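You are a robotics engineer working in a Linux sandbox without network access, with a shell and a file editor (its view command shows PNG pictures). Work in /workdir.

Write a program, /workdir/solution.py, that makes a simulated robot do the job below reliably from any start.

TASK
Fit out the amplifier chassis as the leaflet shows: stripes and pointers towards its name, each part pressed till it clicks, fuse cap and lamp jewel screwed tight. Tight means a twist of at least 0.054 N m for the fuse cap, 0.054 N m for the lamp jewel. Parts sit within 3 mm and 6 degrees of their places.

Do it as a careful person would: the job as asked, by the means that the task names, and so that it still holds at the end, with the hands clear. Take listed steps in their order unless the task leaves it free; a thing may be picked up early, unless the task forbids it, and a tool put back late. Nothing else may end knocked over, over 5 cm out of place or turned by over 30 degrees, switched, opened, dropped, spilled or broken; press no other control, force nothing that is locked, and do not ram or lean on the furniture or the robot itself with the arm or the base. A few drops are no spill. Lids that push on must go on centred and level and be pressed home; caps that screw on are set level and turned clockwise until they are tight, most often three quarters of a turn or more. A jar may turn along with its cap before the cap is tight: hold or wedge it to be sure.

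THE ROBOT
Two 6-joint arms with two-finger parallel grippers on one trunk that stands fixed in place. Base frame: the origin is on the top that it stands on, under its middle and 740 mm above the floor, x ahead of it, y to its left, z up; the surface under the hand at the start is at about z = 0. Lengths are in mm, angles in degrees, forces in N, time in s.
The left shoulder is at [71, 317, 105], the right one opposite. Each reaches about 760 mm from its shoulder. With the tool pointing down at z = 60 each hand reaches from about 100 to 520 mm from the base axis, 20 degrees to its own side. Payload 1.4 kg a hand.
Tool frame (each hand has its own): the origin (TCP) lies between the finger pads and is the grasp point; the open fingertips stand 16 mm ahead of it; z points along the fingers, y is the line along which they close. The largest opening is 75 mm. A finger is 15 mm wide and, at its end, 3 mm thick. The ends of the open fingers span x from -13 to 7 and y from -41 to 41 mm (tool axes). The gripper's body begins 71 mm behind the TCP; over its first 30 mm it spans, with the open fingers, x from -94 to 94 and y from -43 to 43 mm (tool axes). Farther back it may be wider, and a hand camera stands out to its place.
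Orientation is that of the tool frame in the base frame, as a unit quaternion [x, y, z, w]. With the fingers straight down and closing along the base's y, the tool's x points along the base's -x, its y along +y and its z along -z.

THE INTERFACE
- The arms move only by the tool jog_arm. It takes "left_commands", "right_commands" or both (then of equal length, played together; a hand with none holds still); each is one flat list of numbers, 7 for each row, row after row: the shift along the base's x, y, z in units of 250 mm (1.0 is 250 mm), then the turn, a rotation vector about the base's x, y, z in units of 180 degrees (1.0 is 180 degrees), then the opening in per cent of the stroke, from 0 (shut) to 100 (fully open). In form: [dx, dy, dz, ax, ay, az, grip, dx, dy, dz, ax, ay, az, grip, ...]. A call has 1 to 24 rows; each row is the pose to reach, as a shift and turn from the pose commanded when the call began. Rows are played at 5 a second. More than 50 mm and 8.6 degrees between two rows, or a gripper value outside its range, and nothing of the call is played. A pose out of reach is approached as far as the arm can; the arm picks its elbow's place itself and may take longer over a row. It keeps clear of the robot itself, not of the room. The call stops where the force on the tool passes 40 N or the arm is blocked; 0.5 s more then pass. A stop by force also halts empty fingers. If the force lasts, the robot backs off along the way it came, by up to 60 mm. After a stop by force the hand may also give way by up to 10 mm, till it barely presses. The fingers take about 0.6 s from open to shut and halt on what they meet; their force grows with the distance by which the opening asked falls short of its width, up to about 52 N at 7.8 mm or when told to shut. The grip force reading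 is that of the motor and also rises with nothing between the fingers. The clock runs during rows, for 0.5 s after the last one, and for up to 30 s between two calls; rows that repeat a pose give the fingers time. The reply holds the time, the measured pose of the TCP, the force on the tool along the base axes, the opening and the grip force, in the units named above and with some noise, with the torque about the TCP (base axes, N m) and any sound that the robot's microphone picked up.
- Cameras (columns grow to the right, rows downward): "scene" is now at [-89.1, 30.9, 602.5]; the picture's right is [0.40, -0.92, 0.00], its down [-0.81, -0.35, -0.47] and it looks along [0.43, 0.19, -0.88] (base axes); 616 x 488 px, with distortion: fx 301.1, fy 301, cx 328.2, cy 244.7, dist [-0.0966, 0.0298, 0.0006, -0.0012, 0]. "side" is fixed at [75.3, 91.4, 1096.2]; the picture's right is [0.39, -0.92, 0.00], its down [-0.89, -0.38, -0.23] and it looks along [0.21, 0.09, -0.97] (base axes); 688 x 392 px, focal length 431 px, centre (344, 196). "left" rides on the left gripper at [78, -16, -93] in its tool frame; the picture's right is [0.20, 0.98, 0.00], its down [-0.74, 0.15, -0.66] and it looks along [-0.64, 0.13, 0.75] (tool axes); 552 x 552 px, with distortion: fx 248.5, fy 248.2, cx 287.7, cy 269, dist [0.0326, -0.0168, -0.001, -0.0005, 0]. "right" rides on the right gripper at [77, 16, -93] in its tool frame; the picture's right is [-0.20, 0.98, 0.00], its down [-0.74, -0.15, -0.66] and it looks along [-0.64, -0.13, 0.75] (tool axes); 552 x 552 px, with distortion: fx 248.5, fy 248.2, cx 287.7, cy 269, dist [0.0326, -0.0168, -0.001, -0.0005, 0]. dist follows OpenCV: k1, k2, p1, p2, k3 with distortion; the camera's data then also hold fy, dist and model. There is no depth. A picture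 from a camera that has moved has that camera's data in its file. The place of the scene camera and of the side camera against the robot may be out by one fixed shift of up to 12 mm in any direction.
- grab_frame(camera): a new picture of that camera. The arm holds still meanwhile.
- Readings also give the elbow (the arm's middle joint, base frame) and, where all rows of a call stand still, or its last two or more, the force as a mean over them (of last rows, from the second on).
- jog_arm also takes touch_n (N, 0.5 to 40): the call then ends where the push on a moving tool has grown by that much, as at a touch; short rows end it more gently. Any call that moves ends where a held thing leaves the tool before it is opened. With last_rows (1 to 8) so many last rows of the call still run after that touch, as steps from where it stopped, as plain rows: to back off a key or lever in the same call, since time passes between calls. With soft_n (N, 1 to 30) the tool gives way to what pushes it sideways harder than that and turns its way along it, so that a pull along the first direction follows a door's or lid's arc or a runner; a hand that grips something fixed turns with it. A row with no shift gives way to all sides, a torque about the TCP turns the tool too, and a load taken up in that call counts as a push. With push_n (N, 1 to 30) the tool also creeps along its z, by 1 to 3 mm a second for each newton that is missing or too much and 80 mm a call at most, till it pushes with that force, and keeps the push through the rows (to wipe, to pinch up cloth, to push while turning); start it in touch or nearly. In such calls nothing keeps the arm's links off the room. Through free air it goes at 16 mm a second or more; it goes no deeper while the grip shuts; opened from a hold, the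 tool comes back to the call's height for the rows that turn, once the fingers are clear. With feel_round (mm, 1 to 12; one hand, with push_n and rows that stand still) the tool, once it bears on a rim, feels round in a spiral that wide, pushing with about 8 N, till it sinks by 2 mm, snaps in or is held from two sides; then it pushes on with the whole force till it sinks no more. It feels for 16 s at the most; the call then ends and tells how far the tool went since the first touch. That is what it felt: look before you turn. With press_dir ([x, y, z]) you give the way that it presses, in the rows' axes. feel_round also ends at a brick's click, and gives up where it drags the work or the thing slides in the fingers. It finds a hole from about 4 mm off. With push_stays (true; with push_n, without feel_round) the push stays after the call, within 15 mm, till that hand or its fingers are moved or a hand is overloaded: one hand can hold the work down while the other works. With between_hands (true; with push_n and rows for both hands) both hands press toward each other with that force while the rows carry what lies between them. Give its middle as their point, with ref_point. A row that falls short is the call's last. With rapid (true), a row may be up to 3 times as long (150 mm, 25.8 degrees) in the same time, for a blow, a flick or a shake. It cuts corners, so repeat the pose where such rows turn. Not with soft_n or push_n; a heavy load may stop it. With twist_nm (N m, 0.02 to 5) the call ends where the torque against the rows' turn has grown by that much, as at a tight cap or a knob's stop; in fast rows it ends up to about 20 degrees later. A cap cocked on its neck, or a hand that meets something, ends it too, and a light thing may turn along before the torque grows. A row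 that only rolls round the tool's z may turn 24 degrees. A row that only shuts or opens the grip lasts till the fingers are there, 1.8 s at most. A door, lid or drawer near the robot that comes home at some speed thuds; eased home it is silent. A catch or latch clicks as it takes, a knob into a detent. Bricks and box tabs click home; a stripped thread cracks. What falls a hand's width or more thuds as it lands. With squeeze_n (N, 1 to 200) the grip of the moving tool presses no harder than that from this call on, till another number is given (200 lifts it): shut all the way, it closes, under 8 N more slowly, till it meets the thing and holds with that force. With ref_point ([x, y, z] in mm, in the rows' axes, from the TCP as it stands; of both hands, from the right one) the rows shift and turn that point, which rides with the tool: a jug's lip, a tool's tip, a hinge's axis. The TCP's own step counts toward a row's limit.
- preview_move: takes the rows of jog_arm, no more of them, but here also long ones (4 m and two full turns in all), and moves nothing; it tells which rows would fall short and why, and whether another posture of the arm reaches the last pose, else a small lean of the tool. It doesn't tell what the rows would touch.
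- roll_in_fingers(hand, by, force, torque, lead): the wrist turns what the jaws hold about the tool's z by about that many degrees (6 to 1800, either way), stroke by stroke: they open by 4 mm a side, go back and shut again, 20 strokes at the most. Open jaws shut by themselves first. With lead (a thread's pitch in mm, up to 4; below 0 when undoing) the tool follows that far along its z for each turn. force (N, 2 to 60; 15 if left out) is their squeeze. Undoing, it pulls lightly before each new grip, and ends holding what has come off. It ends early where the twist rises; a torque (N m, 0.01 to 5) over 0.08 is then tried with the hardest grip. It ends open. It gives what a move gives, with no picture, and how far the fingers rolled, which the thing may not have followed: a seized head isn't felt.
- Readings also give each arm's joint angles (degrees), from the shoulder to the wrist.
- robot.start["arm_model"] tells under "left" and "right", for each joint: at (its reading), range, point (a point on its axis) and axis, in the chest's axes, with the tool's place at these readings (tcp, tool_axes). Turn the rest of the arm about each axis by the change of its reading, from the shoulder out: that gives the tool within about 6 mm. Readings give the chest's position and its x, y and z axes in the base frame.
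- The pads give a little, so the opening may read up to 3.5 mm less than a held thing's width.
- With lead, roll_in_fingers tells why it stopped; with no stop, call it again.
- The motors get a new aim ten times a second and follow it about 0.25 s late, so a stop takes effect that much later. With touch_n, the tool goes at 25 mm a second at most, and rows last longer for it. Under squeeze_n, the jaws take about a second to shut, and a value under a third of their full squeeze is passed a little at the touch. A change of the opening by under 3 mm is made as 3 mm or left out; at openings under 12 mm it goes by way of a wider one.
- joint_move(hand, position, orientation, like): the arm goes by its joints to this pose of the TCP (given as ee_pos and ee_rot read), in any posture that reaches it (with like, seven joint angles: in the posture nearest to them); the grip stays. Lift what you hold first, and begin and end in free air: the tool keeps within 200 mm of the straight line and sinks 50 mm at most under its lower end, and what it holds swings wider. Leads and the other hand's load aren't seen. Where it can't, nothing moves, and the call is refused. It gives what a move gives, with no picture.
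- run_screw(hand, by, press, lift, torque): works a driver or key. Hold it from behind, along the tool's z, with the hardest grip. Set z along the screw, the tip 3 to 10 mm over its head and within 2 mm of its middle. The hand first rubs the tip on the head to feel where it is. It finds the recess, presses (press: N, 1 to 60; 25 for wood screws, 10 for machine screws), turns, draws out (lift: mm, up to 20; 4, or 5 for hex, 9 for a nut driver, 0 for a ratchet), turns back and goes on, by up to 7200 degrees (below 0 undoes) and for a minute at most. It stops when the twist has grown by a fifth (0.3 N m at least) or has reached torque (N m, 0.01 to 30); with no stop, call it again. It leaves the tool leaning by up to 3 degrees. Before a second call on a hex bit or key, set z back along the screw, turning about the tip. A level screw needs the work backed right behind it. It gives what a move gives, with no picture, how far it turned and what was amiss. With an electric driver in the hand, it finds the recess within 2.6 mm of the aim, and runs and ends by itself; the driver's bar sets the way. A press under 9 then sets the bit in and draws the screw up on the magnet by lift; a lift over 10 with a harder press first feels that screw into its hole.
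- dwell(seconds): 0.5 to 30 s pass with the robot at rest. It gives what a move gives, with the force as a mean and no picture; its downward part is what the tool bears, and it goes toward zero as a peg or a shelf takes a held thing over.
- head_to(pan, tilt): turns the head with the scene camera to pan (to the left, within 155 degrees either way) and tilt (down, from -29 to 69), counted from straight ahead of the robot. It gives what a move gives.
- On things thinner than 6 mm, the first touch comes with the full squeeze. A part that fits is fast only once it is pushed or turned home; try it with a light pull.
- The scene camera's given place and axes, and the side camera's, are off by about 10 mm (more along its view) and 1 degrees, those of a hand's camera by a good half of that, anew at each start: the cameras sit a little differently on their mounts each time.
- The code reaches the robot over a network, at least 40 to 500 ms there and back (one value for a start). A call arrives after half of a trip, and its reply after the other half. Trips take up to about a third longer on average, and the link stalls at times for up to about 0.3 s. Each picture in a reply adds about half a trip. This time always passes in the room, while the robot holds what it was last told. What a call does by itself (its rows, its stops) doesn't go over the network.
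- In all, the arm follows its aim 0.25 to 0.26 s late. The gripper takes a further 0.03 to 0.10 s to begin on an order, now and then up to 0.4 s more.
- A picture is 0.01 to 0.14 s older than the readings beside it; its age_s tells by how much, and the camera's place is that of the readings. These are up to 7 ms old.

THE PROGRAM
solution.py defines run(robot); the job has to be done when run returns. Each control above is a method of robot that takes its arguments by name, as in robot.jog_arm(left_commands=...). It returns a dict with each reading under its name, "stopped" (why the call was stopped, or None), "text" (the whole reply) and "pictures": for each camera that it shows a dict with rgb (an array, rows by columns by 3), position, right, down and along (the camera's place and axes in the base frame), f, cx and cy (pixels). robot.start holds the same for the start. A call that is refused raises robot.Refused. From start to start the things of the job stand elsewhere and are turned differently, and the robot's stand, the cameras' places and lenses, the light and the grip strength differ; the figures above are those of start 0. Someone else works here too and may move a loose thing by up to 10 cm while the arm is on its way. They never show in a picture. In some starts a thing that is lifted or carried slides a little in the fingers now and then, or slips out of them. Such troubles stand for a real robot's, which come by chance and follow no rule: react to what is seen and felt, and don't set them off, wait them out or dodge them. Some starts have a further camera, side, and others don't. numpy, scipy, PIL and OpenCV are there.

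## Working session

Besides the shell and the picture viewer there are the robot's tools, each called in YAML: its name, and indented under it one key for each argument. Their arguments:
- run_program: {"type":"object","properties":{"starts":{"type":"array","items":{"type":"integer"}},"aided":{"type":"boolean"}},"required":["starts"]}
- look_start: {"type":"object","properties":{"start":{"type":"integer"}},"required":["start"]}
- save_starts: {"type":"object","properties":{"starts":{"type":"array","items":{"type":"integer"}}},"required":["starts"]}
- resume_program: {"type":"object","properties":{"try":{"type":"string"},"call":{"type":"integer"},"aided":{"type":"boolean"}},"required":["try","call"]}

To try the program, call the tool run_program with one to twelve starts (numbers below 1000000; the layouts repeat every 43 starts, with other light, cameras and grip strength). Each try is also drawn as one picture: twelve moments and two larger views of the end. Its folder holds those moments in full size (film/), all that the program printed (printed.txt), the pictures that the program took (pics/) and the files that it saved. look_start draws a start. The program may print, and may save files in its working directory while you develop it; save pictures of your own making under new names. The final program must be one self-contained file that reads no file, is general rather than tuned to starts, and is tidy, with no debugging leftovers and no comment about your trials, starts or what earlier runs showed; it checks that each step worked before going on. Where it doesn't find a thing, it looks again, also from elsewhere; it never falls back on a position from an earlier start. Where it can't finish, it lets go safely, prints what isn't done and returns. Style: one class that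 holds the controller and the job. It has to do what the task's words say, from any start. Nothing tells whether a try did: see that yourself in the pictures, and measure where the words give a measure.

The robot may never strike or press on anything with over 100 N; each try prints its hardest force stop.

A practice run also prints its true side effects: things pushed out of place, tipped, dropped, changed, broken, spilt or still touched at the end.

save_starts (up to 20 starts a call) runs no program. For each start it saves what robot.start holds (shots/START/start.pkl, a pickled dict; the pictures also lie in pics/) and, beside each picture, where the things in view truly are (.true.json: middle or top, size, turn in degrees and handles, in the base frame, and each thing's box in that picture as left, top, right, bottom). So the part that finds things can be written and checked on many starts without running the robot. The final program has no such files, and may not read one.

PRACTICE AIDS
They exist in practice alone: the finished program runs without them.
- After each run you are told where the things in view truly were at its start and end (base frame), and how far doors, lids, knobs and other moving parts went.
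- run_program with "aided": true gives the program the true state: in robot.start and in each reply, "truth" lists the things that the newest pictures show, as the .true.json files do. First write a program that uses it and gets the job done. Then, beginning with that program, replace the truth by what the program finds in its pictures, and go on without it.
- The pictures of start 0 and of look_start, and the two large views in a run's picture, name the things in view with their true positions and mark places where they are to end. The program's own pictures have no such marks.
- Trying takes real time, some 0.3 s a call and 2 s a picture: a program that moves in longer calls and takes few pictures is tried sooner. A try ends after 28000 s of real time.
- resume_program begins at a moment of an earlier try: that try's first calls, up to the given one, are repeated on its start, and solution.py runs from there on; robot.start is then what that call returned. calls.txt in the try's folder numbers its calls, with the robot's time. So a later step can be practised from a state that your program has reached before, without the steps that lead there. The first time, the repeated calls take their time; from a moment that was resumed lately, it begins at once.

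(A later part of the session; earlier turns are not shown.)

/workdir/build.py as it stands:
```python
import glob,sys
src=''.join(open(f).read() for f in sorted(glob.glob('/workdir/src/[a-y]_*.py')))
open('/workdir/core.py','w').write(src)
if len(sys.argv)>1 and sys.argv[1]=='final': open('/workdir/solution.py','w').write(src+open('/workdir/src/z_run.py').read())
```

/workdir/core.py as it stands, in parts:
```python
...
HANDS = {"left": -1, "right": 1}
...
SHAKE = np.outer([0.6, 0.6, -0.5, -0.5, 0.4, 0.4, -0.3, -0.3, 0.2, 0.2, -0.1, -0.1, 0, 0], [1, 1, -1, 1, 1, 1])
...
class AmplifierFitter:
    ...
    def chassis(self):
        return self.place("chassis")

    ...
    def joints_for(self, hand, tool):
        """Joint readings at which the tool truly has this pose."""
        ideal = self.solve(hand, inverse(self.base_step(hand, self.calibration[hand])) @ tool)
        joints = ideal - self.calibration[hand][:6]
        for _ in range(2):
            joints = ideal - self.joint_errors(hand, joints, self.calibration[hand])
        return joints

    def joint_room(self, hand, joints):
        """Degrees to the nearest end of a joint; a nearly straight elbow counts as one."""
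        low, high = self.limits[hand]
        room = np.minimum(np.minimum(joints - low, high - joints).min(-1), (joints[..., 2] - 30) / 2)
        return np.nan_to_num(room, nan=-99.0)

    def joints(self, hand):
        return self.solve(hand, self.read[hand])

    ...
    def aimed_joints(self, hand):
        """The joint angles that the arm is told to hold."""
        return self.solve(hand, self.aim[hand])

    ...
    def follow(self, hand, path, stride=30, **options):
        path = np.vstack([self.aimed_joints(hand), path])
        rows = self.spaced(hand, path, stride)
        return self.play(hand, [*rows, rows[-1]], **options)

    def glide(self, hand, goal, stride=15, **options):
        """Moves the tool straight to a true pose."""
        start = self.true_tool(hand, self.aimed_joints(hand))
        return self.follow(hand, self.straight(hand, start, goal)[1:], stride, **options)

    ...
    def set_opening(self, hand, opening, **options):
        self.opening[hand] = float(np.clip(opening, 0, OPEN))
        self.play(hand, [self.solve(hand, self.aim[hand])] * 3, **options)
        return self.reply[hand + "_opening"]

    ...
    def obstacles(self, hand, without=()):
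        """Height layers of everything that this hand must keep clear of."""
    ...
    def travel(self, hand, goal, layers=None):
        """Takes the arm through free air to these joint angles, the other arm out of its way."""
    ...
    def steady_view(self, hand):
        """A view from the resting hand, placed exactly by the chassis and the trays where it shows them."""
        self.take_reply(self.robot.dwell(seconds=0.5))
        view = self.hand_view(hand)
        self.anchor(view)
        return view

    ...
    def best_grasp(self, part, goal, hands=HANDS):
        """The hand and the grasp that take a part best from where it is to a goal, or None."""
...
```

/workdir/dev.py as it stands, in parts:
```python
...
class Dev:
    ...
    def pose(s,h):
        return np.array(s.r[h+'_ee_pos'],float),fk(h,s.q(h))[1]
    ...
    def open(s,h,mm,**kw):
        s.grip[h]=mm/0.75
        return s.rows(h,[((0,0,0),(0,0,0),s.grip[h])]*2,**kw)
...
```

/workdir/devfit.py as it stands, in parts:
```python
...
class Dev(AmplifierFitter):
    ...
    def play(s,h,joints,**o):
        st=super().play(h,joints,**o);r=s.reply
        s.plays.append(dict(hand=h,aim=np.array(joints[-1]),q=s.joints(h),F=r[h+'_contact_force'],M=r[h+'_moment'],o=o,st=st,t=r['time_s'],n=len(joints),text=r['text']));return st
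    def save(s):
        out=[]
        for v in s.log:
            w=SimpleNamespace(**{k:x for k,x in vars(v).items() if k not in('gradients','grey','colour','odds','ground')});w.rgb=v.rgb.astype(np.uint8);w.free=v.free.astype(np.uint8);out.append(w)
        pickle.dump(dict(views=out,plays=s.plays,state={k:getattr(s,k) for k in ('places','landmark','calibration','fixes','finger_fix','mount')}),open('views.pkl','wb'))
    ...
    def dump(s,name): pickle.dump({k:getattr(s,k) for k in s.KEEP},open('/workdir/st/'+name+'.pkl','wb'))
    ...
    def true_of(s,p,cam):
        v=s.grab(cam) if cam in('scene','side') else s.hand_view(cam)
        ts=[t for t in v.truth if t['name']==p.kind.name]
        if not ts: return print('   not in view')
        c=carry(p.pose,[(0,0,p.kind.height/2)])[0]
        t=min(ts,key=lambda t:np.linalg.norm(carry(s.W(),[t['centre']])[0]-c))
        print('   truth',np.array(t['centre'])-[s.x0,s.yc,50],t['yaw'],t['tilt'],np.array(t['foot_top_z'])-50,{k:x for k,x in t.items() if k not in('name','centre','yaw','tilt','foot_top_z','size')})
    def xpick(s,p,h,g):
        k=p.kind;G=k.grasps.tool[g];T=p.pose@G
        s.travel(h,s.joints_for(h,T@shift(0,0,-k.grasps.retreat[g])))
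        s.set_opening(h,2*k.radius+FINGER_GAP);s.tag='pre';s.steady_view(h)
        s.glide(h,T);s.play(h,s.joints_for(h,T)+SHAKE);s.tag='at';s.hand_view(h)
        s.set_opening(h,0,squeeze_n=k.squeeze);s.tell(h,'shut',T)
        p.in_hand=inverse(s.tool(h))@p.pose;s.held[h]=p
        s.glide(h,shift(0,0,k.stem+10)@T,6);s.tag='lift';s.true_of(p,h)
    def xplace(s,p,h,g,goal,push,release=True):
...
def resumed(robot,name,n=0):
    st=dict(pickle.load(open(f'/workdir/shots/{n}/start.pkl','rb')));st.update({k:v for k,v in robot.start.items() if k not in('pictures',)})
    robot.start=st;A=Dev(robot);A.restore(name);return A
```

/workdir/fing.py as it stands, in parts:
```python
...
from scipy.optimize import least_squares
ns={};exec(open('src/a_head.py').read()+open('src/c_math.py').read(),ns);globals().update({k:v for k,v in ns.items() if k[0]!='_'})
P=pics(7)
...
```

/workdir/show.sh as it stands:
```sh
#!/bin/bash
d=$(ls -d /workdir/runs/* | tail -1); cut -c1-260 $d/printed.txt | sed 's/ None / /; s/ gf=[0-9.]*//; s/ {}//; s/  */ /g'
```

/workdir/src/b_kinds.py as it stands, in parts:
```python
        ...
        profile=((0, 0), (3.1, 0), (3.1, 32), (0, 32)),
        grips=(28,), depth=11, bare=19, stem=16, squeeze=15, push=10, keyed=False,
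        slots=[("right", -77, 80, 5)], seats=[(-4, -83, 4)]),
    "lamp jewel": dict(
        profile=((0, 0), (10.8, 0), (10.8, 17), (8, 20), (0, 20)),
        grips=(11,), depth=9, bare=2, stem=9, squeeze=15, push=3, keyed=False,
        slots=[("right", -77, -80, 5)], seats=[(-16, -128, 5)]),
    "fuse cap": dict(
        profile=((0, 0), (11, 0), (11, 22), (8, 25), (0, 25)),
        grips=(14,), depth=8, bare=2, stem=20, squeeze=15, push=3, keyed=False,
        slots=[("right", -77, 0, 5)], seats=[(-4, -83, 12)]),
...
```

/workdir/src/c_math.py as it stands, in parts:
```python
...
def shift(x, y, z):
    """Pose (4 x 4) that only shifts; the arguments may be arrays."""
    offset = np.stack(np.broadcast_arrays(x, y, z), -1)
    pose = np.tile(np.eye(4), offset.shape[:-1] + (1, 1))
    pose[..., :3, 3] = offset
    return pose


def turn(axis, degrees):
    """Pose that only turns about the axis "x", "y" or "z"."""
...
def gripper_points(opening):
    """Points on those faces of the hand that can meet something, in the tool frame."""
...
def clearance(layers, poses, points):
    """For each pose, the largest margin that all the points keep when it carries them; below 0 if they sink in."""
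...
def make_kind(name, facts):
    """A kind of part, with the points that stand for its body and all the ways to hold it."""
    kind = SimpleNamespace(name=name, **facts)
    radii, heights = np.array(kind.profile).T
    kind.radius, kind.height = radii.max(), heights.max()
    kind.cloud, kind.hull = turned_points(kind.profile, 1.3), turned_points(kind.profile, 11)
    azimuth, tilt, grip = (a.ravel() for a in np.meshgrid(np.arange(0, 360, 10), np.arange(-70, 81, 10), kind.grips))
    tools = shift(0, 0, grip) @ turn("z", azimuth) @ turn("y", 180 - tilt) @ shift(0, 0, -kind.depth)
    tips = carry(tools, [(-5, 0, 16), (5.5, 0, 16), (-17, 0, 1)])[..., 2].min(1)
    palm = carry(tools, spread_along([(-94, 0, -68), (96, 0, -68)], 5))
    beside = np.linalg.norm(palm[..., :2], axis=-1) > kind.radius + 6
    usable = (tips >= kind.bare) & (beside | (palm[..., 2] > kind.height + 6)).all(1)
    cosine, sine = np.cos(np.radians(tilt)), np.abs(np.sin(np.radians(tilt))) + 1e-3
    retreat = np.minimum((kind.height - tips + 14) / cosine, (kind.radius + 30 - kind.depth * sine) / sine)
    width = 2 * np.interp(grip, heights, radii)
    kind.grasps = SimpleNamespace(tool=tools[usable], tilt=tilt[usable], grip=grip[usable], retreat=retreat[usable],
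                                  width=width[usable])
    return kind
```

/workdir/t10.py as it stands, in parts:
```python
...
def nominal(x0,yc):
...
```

View /workdir/v/a.png

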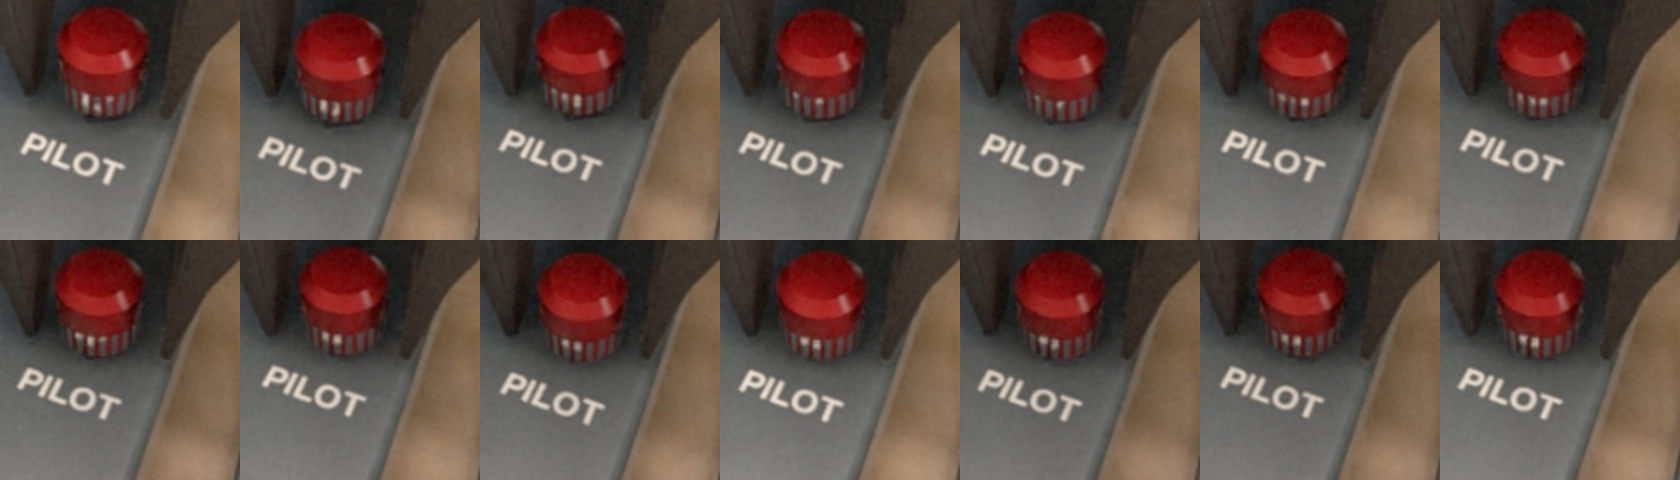

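```bash
cd /workdir; python3 - <<'E'
s=open('src/b_kinds.py').read()
s=s.replace("seats=[(-4, -83, 4)]","seats=[(-4, -83, 0)]").replace("grips=(28,), depth=11, bare=19, stem=16,","grips=(28,), depth=11, bare=22, stem=21,")
s=s.replace("seats=[(-16, -128, 5)]","seats=[(-16, -128, 4)]").replace("grips=(11,), depth=9, bare=2, stem=9","grips=(11,), depth=7, bare=1.5, stem=10")
s=s.replace("grips=(14,), depth=8, bare=2","grips=(14,), depth=5, bare=2")
open('src/b_kinds.py','w').write(s)
s=open('src/c_math.py').read()
s=s.replace("@ shift(0, 0, -kind.depth)","@ shift(1.5, 0, -kind.depth)")
open('src/c_math.py','w').write(s)
E
python3 build.py; cat > t12.py <<'E'
from t10 import *
for x0,yc in [(290,100),(290,150),(290,200),(290,250),(340,0),(340,100),(340,150),(340,200),(340,250),(340,300)]:
    A=nominal(x0,yc);out=[]
    for p in A.parts[:12]: p.pose=A.chassis@p.seat
    for p in A.parts[12:14]:
        p.pose=A.chassis@p.seat;k=p.kind
        for h in HANDS:
            a=np.arange(-180,180,10);T=p.pose@shift(0,0,k.grips[0])@turn('z',a)@turn('y',180)@shift(1.5,0,-k.depth)
            room=A.joint_room(h,A.joints_for(h,T));c=clearance(A.obstacles(h,[p]),T,gripper_points(32))
            out.append(k.name[:4]+h[0]+' '+''.join('.' if r<2 else 'x' if m<0 else str(min(9,int(m))) for r,m in zip(room,c)))
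    print(x0,yc,*out)
E
python3 t12.py
cat > solution.py <<'E'
import sys; sys.path.insert(0,'/workdir')
from devfit import *
def run(robot):
    A=resumed(robot,'s0');j=0
    for k in A.kinds.values():
        for seat in k.seats: A.parts[j].seat=shift(*seat);j+=1
    try:
        A.kinds['glass fuse'].squeeze=35
        for i in (15,11,13):
            p=A.parts[i];k=p.kind
            c,h,g=A.best_grasp(p,A.chassis@p.seat);print('==',k.name,h,k.grasps.tilt[g],k.grasps.grip[g],p.seat[:3,3])
            A.xpick(p,h,g);A.xplace(p,h,g,A.chassis@p.seat,{15:(8,14,20,26,32),11:(8,16,24,30),13:(3,)}[i])
        A.dump('s0_cap')
        h='left';P=p.pose@shift(0,0,0)
        tool=lambda a,z:P@shift(0,0,z+17)@turn('z',a)@turn('y',180)@shift(1.5,0,0)
        J=lambda a,z:A.joints_for(h,tool(a,z))
        a1,a0=10,-80
        A.travel(h,J(a1,35));A.set_opening(h,32);A.steady_view(h);A.glide(h,tool(a1,0))
        for i,sq in enumerate([25]*13):
            A.follow(h,[J(a,0) for a in np.linspace(a0,a1,7)[1:]] if i else [J(a1,0)])
            A.play(h,J(a1,0)+SHAKE)
            A.set_opening(h,0,squeeze_n=sq);out=[]
            for b in (a1,a1-25,a1-50,a1-70):
                e=max(b-25,a0);A.follow(h,[J(a,-6) for a in np.linspace(b,e,3)[1:]]);r=A.reply
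                out.append(f"{(A.joints(h)-A.aimed_joints(h))[5]:.2f}/{r[h+'_moment'][2]}"+(' HEARD '+r['text'].split('heard')[1][:12] if 'heard' in r['text'] else '')+(' REACH' if 'reach' in r['text'] else ''))
            A.play(h,[J(a0,0)]*2);A.set_opening(h,32);print(r[h+'_gripper_force'],r[h+'_opening'],*out)
        A.glide(h,tool(a0,40));A.true_of(p,h)
    except Exception: traceback.print_exc(file=sys.stdout)
    A.save()
E
```

```text
290 100 lampl .666664444466666666666244........... lampr ...........6666666666624444444246666 fusel .02666666666622200220xxxxx.......... fuser ............622200220xxxxxxxxxxxx022
290 150 lampl .6666644444666666666662444.......... lampr ............666666666624444444246666 fusel ..2666666666622200020xxxxx.......... fuser ............62220002........xxxxx022
290 200 lampl ..666644444666666666662444.......... lampr 6...........666666666624444444246666 fusel ..2666666666622200220xxxxxx......... fuser 0............2.....................2
290 250 lampl ..6666444446666666666624444......... lampr 6............66...................66 fusel ...666666666622200020xxxxxxx........ fuser ....................................
340 0 lampl .................................... lampr .........4466666666666244444442466.. fusel .02....................xx........... fuser ..........66622200220xxxxxxxxxxxx02.
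340 100 lampl .6666644444666666666662444.......... lampr ...........666666666662444444424666. fusel ..2666666666622200220xxxxx.......... fuser ...........6622200220xxxxxxxxxxxx02.
340 150 lampl ..666644444666666666662444.......... lampr ...........6666666666624444444246666 fusel ..2666666666622200020xxxxxx......... fuser ............622.................x022
340 200 lampl ..6666444446666666666624444......... lampr ............66666..............46666 fusel ...666666666622200220xxxxxx......... fuser ....................................
340 250 lampl ...666444446666666666624444......... lampr .................................... fusel ....66666666622200020xxxxxxx........ fuser ....................................
340 300 lampl ....664444466666666666244444........ lampr .................................... fusel ....66666666622200220xxxxxxxx....... fuser ....................................
```

resume_program:
  try: "010_start0"
  call: 44
  aided: true

```text
start 0: the program ran to its end; ended at 495 s after 203 calls; force stops 0; side effects: none; picture: runs/021_start0/film.png
truly, at the start (base frame, mm): filter capacitor middle [340.0, 590.0, 44.0], turned -87.0 degrees; filter capacitor middle [340.0, 430.0, 44.0], turned -80.0 degrees; rectifier valve middle [417.0, 590.0, 56.0], turned -83.0 degrees; power valve middle [417.0, 510.0, 51.0], turned -97.0 degrees; power valve middle [417.0, 430.0, 51.0], turned -95.0 degrees; preamp valve middle [263.0, 590.0, 38.0], turned -81.0 degrees; preamp valve middle [263.0, 510.0, 38.0], turned -102.0 degrees; preamp valve middle [263.0, 430.0, 38.0], turned -82.0 degrees; valve shield middle [417.0, -30.0, 37.0], turned -83.0 degrees; valve shield middle [417.0, -110.0, 37.0], turned -91.0 degrees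; valve shield middle [417.0, -190.0, 37.0], turned -95.0 degrees; control knob middle [340.0, -30.0, 15.0], turned -95.0 degrees; control knob middle [340.0, -110.0, 15.0], turned -96.0 degrees; control knob middle [340.0, -190.0, 15.0], turned -91.0 degrees; fuse cap middle [263.0, -110.0, 18.0], turned -90.0 degrees; lamp jewel middle [263.0, -190.0, 15.0], turned -90.0 degrees
truly, at the end (base frame, mm): filter capacitor middle [340.0, 590.0, 44.0], turned -87.0 degrees; filter capacitor middle [340.0, 430.0, 44.0], turned -80.0 degrees; rectifier valve middle [417.0, 590.0, 56.0], turned -83.0 degrees; power valve middle [417.0, 510.0, 51.0], turned -97.0 degrees; power valve middle [417.0, 430.0, 51.0], turned -95.0 degrees; preamp valve middle [263.0, 590.0, 38.0], turned -81.0 degrees; preamp valve middle [263.0, 510.0, 38.0], turned -102.0 degrees; preamp valve middle [263.0, 430.0, 38.0], turned -82.0 degrees; valve shield middle [416.0, -30.0, 37.0], turned -86.0 degrees; valve shield middle [417.0, -110.0, 37.0], turned -91.0 degrees; valve shield middle [417.0, -190.0, 37.0], turned -95.0 degrees; control knob middle [340.0, -30.0, 15.0], turned -95.0 degrees; control knob middle [292.0, 133.0, 60.0], turned -60.0 degrees; control knob middle [340.0, -190.0, 15.0], turned -91.0 degrees; fuse cap middle [336.0, 117.0, 75.0], turned -101.0 degrees; lamp jewel middle [263.0, -190.0, 15.0], turned -90.0 degrees
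.4 F=[ 0.2 -1.   0.3] M=[ 0.01  0.02 -0.01] open=5.0 gf=31.8 off=[-0.93 -0.09 24.28 -0.05  0.08 -0.05] None 
   truth [ -5. -83.  41.] -90.0 0 [25. 57.] {}
touch: t=180.2 F=[0.1 0.6 0.5] M=[-0.01  0.    0.  ] open=5.0 gf=31.7 off=[ 0.27 -0.15  2.24 -0.25 -0.14 -0.25] None 
   truth [ -4. -83.  19.] -91.0 0 [ 3. 35.] {}
push8: t=182.4 F=[-0.3 -1.6  8.4] M=[ 0.03 -0.01  0.01] open=5.0 gf=31.9 off=[-2.06 -0.29 -1.59 -0.2   0.35 -0.15] None 
push16: t=184.4 F=[ 0.5  0.  14.8] M=[-0.03  0.02  0.  ] open=5.0 gf=31.8 off=[-2.83 -0.09 -2.83 -0.08  0.64 -0.14] None 
push24: t=186.4 F=[-1.1  0.3 21.1] M=[-0.09 -0.05  0.  ] open=5.0 gf=31.6 off=[-3.69  0.21 -4.15  0.11  1.   -0.14] None 
push30: t=188.4 F=[ 0.4 -1.1 26.1] M=[-0.05 -0.03 -0.01] open=5.0 gf=32.0 off=[-5.51  0.82 -8.98  0.49  1.71 -0.13] None 
relax: t=190.4 F=[-1.5  0.4 -1.2] M=[ 0.03 -0.02  0.02] open=5.0 gf=32.2 off=[-0.28  0.94 -0.34  0.16  0.02 -0.05] None 
   truth [ -4. -82.  16.] -91.0 0 [ 0. 32.] {}
== fuse cap left 0 14 [ -4. -83.  12.]
shut: t=208.0 F=[ 0.7 -0.3  0.8] M=[-0.01 -0.03  0.04] open=21.1 gf=10.1 off=[-0.3  -0.5   0.19 -0.32  0.03 -0.16] None 
   truth [ -78. -309.   -7.] -88.0 0 [-19.   6.] {}
hover: t=220.9 F=[-0.1 -0.7  0.3] M=[0.01 0.   0.02] open=21.1 gf=10.4 off=[-0.49  0.03 23.2   0.2   0.12  0.04] None 
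   truth [ -4. -82.  48.] -88.0 0 [35. 60.] {}
touch: t=225.8 F=[0.8 0.  5.1] M=[0.02 0.03 0.02] open=21.1 gf=9.7 off=[ 0.28  0.89  7.27 -0.1  -0.8   0.14] None 
   truth [ -3. -81.  32.] -88.0 1 [20. 45.] {}
push3: t=228.0 F=[-1.4  0.   6.4] M=[0.03 0.02 0.01] open=21.1 gf=10.4 off=[ 0.27  0.99  6.76 -0.17 -0.74  0.04] None 
relax: t=230.0 F=[-0.6  0.9  3.1] M=[-0.01  0.07  0.03] open=21.1 gf=10.4 off=[ 0.66  1.08  7.15 -0.17 -0.88  0.14] None 
   truth [ -1. -80.  27.] -85.0 25 [ 9. 45.] {}
23.7 21.4 0.74/0.06 0.32/0.05 0.42/0.04 0.23/0.02
23.0 20.8 0.37/-0.02 0.24/0.02 0.44/0.02 0.26/0.05
23.2 21.4 0.47/0.06 0.75/0.06 0.46/0.03 0.37/0.04
25.1 20.8 0.50/0.02 0.19/0.0 0.54/0.06 0.29/0.03
23.2 21.8 0.51/0.04 0.40/0.01 0.42/0.01 0.18/0.02
21.8 20.8 0.50/0.02 0.57/0.01 0.48/0.07 0.54/0.03
23.0 21.4 0.60/0.04 0.47/0.0 0.22/0.01 0.33/0.04
22.4 20.8 0.53/0.0 0.62/0.06 0.27/0.03 0.72/0.16
21.2 21.1 2.11/0.22 1.03/0.07 1.38/0.19 1.00/0.12
22.0 21.1 2.05/0.24 0.95/0.11 1.49/0.23 0.68/0.04
22.3 21.1 2.15/0.27 1.00/0.1 1.73/0.28 0.66/0.04
21.9 20.8 1.92/0.23 0.86/0.12 1.60/0.18 0.47/0.03
22.4 21.1 2.20/0.23 0.86/0.12 2.04/0.28 0.91/0.05
   truth [ -4. -83.  25.] -101.0 0 [12. 37.] {}
```

```bash
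cd /workdir; ./show.sh | sed 's/M=\[[^]]*\] //; s/t=[0-9.]* //' | head -30
```

```text
== control knob left -10 13 [-70. -78. 2.]
shut: F=[ 0.5 -1.8 1.7] open=19.8 off=[ 2.18 -3.65 6.6 -1.26 -1.18 -0.35] 
 truth [ -2. -308. -20.] -94.0 2 [-31. -10.]
hover: F=[-0.2 -0.1 -0.3] open=19.8 off=[-1.2 -0.15 16.94 0.09 0.19 -0.23] 
 truth [-68. -80. 29.] -88.0 1 [19. 39.]
touch: F=[0.4 2.4 8. ] open=19.8 off=[ 0.07 -1.21 10.65 -0.97 -0.61 0.05] 
 truth [-66. -80. 23.] -88.0 1 [13. 34.]
push8: F=[ 0.2 0.2 14.5] open=19.8 off=[-0.03 -0.2 9.42 -0.61 -0.56 0.06] 
push14: F=[ 0.6 1. 21.7] open=19.8 off=[-0.04 0.19 8.83 -0.62 -0.57 -0.04] 
push20: F=[-0.6 -0.6 23.2] open=19.8 off=[-1.89 1.02 5.17 -0.1 0.26 -0.14] 
push26: F=[-0.1 -0.2 26.2] open=19.8 off=[-2.45 1.47 1.59 0.34 0.46 -0.33] 
push32: F=[ 0. -0.1 28.7] open=19.8 off=[-2.62 3.41 -3.79 1.27 0.77 -0.32] 
relax: F=[0.2 1.2 2.3] open=19.8 off=[ 0.91 -0.64 3.64 -0.13 -0.49 -0.23] 
 truth [-48. -67. 10.] -60.0 97 [-9. 28.]
== glass fuse left 0 28 [ -4. -83. 0.]
shut: F=[ 0. -0.1 0.1] open=5.0 off=[-0.32 -0.71 -0.2 0.01 -0.05 -0.27] 
 truth [ -78. -228. -1.] -90.0 1 [-17. 15.]
hover: F=[ 0.2 -1. 0.3] open=5.0 off=[-0.93 -0.09 24.28 -0.05 0.08 -0.05] 
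 truth [ -5. -83. 41.] -90.0 0 [25. 57.]
touch: F=[0.1 0.6 0.5] open=5.0 off=[ 0.27 -0.15 2.24 -0.25 -0.14 -0.25] 
 truth [ -4. -83. 19.] -91.0 0 [ 3. 35.]
push8: F=[-0.3 -1.6 8.4] open=5.0 off=[-2.06 -0.29 -1.59 -0.2 0.35 -0.15] 
push16: F=[ 0.5 0. 14.8] open=5.0 off=[-2.83 -0.09 -2.83 -0.08 0.64 -0.14] 
push24: F=[-1.1 0.3 21.1] open=5.0 off=[-3.69 0.21 -4.15 0.11 1. -0.14] 
push30: F=[ 0.4 -1.1 26.1] open=5.0 off=[-5.51 0.82 -8.98 0.49 1.71 -0.13] 
relax: F=[-1.5 0.4 -1.2] open=5.0 off=[-0.28 0.94 -0.34 0.16 0.02 -0.05] 
 truth [ -4. -82. 16.] -91.0 0 [ 0. 32.]
== fuse cap left 0 14 [ -4. -83. 12.]
shut: F=[ 0.7 -0.3 0.8] open=21.1 off=[-0.3 -0.5 0.19 -0.32 0.03 -0.16] 
 truth [ -78. -309. -7.] -88.0 0 [-19. 6.]
```

```bash
cd /workdir && wc -l src/*.py devfit.py vis.py && cat src/a_head.py src/b_const.py src/b_kinds.py
```

```text
   13 src/a_head.py
   65 src/b_const.py
   45 src/b_kinds.py
  314 src/c_math.py
  190 src/d_class.py
  121 src/e_plan.py
  277 src/f_see.py
   31 src/g_grasp.py
   89 devfit.py
   62 vis.py
 1207 total
"""Fits out the valve amplifier chassis as the leaflet shows."""
from types import SimpleNamespace

import cv2
import numpy as np
from PIL import Image, ImageDraw, ImageFont
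from scipy.linalg import block_diag
from scipy.optimize import least_squares
from scipy.spatial.transform import Rotation

HANDS = {"left": -1, "right": 1}

Setback = RuntimeError
# ---------------------------------------------------------------- the robot (mm, degrees)

OPEN = 75.0
TCP_OFFSET = (44.0, 0.0, 166.3)
# Calibration of an arm: six joint offsets, the step from the camera's nominal tool frame to the
# true one, how far joints 2 to 5 sag for each metre of lever that the hand's weight has, the base's step.
CALIBRATION_MEAN = np.array([0.0] * 12 + [0.9, 0.9, 5.4, 3.3] + [0.0, 0.0, 0.0, 0.0, -0.8])
CALIBRATION_SPREAD = np.array([2.0] * 6 + [5.0] * 3 + [0.6] * 3 + [0.5, 0.6, 1.5, 1.5] + [12.0] * 3 + [0.5, 0.6])
# What the calibration leaves unexplained at the TCP, mostly play in the joints.
WOBBLE = np.array([0.6, 0.6, 0.4, 0.2, 0.2, 0.2])
# A fading shake of all joints leaves them in the middle of their friction.
SHAKE = np.outer([0.6, 0.6, -0.5, -0.5, 0.4, 0.4, -0.3, -0.3, 0.2, 0.2, -0.1, -0.1, 0, 0], [1, 1, -1, 1, 1, 1])
# How far each joint gives way (degrees for each N m).
GIVE = np.degrees(1 / np.array([80, 80, 80, 10, 10, 10]))
# Outline of the finger on the camera's side and of the other one: tool x, depth behind the pad, tool z.
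FINGER_OUTLINES = (
    np.array([(-53.4, 2.5, -37.9), (-17.5, 0, 1), (-4.9, 0, 15.2), (5.4, 0, 15), (5, 2.9, 16.8),
              (5.3, 7.8, -11.2), (5.1, 25, -51.9)]),
    np.array([(-53.9, 2.4, -37.5), (-18.1, 0, 2), (-5.6, 0, 16), (4.6, 0, 16.1), (5.6, 2.4, 16),
              (5.6, 7.3, -11.2), (5.5, 22.6, -47.8), (4.2, 24.4, -59.8)]))
FINGER_ROOT = np.array([(6, 0, -17), (6, 4, -63), (6, 27, -63), (-62, 3, -57)])
# Cuts through a finger: tool z, its far edge's x, its thickness at the near and at the far edge.
FINGER_CUTS = np.array([(16, -5, 3, 3), (-2, -17, 6, 4), (-14, -28, 8, 5), (-41, -52, 20, 8), (-54, -52, 25, 20),
                        (-66, -52, 27, 25)])
# The gripper's body, the fingers' rail, the camera and the wrist: from and to along tool x, y and z.
HAND_BOXES = ((-94, 10, -43, 43, -125, -70), (-70, 10, -62, 62, -85, -68), (10, 96, -43, 43, -120, -71),
              (-84, -4, -40, 40, -200, -125))
FINGER_GAP = 12.0
PARKED = np.array([-70.0, -15.0, 95.0, 70.0, 90.0, 0.0])

# ---------------------------------------------------------------- the map of heights

MAP_CORNER = np.array([-300.0, -1000.0])
MAP_CELL = 2.0
MAP_SHAPE = (650, 1000)
MARGINS = np.array([0, 2, 4, 6, 10, 14, 20, 28])

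# ---------------------------------------------------------------- the chassis (origin: middle of its top)

CHASSIS_TOP = 50.0
MARK_PITCH = 0.5
# Pin holes of a socket: radius of their ring, radius of a hole, their angles.
PIN_RINGS = {"octal": (8.73, 1.3, 22.5 + 45 * np.arange(8)), "noval": (5.95, 1.0, 36 * np.arange(-4, 5))}
# Names and sockets that a camera finds its place by: what, where, width, height.
MARKS = (
    ("FILTER", (43.0, 31.27, 0), 30.7, 6.6), ("FILTER", (43.0, -30.7, 0), 30.7, 6.6),
    ("RECT", (-28.92, 107.6, 0), 23.6, 6.3), ("POWER", (-28.83, 40.05, 0), 31.2, 6.2),
    ("POWER", (-28.83, -27.9, 0), 31.2, 6.2), ("FUSE 2A", (-24.85, -83.02, 0), 31.0, 5.6),
    ("PILOT", (-36.9, -128.2, 0), 25.6, 6.4), ("PRE 1", (-91.03, 122.76, 0), 25.8, 6.5),
    ("PRE 2", (-90.87, 70.04, 0), 25.4, 6.5), ("PRE 3", (-90.9, 17.9, 0), 25.0, 6.4),
    ("GAIN", (-90.9, -31.7, 0), 21.2, 6.2), ("TONE", (-90.85, -77.45, 0), 23.8, 6.4),
    ("LEVEL", (-90.87, -123.9, 0), 29.0, 6.6),
    *(("octal", (x, y, 14), 22, 21) for x, y in ((72, 31), (72, -31), (0, 108), (0, 40), (0, -28))),
    *(("noval", (-70, y, 11), 17, 16) for y in (122, 70, 18)))

# The chassis' box and transformers, the trays and the bin beside them: from and to along x and y, top.
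FURNITURE = ((-109, 109, -148, 148, 0), (42, 102, 72, 142, 56), (42, 102, -142, -72, 56), (-170, 160, -760, -462, 25))
TRAY_HALF = (129.8, 135.1)
TRAY_OFFSET = 310.0
TRAY_FLOOR = 5.0
TRAY_RIM = 12.7
TRAY_EDGE = 2.0
# What stands up from the chassis' top: place, radius, height.
FIXTURES = (*((place[:2], 17.5 if name == "octal" else 11, place[2]) for name, place, _, _ in MARKS if name in PIN_RINGS),
            ((-4, -83), 7, 20.5), ((-16, -128), 7, 13.5), *(((-70, y), 3, 15) for y in (-32, -78, -124)))

# ---------------------------------------------------------------- the parts (origin: foot; the stripe faces -x)

OCTAL_FOOT = ((0, 0), (3.9, 0), (3.9, 12))
# profile: radius and height; grips: heights to take it at; depth: how far ahead of the TCP it is held;
# bare: the fingertips stay above this height; stem: how deep it sits in its socket; push: what seats it (N);
# slots: where it waits (tray, x, y, height); seats: where it goes on the chassis.
KINDS = {
    "filter capacitor": dict(
        profile=(*OCTAL_FOOT, (16, 12), (16, 21), (16.5, 21), (16.5, 72), (15, 74), (0, 74)),
        grips=(35, 47, 59), depth=0, bare=13, stem=14, squeeze=40, push=25, keyed=True,
        slots=[("left", 0, y, 7) for y in (-80, 80)], seats=[(72, -31, 0), (72, 31, 0)]),
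    "power valve": dict(
        profile=(*OCTAL_FOOT, (16, 12), (16, 32), (14.5, 32), (14.5, 78), (11, 85), (0, 88)),
        grips=(52, 64), depth=0, bare=33, stem=14, squeeze=30, push=25, keyed=True,
        slots=[("left", 77, y, 7) for y in (-80, 0)], seats=[(0, -28, 0), (0, 40, 0)]),
    "rectifier valve": dict(
        profile=(*OCTAL_FOOT, (16.5, 12), (16.5, 35), (15, 35), (19.5, 66), (17.5, 75), (12.5, 82), (12.5, 91), (0, 98)),
        grips=(64,), depth=0, bare=13, stem=14, squeeze=30, push=25, keyed=True,
        slots=[("left", 77, 80, 7)], seats=[(0, 108, 0)]),
    "preamp valve": dict(
        profile=((0, 0), (6, 0), (6, 7), (10.5, 7), (10.5, 48), (7, 53), (2, 55), (0, 58)),
        grips=(28, 38), depth=0, bare=8, stem=9, squeeze=30, push=20, keyed=True,
        slots=[("left", -77, y, 9) for y in (-80, 0, 80)], seats=[(-70, y, 2) for y in (18, 70, 122)]),
    "valve shield": dict(
        profile=((0, 0), (13.2, 0), (13.2, 62), (12, 64), (0, 64)),
        grips=(35, 48), depth=0, bare=2, stem=62, squeeze=30, push=20, keyed=False,
        slots=[("right", 77, y, 5) for y in (80, 0, -80)], seats=[(-70, y, -1.5) for y in (122, 70, 18)]),
    "glass fuse": dict(
        profile=((0, 0), (3.1, 0), (3.1, 32), (0, 32)),
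        grips=(28,), depth=11, bare=22, stem=21, squeeze=15, push=10, keyed=False,
        slots=[("right", -77, 80, 5)], seats=[(-4, -83, 0)]),
    "lamp jewel": dict(
        profile=((0, 0), (10.8, 0), (10.8, 17), (8, 20), (0, 20)),
        grips=(11,), depth=7, bare=1.5, stem=10, squeeze=15, push=3, keyed=False,
        slots=[("right", -77, -80, 5)], seats=[(-16, -128, 4)]),
    "fuse cap": dict(
        profile=((0, 0), (11, 0), (11, 22), (8, 25), (0, 25)),
        grips=(14,), depth=5, bare=2, stem=20, squeeze=15, push=3, keyed=False,
        slots=[("right", -77, 0, 5)], seats=[(-4, -83, 12)]),
    "control knob": dict(
        profile=((0, 0), (13.5, 0), (13.5, 3), (10.3, 4), (9.5, 20), (0, 20)),
        grips=(13,), depth=10, bare=4.5, stem=13, squeeze=40, push=25, keyed=True,
        slots=[("right", 0, y, 5) for y in (80, 0, -80)], seats=[(-70, y, 2) for y in (-32, -78, -124)]),
}
```

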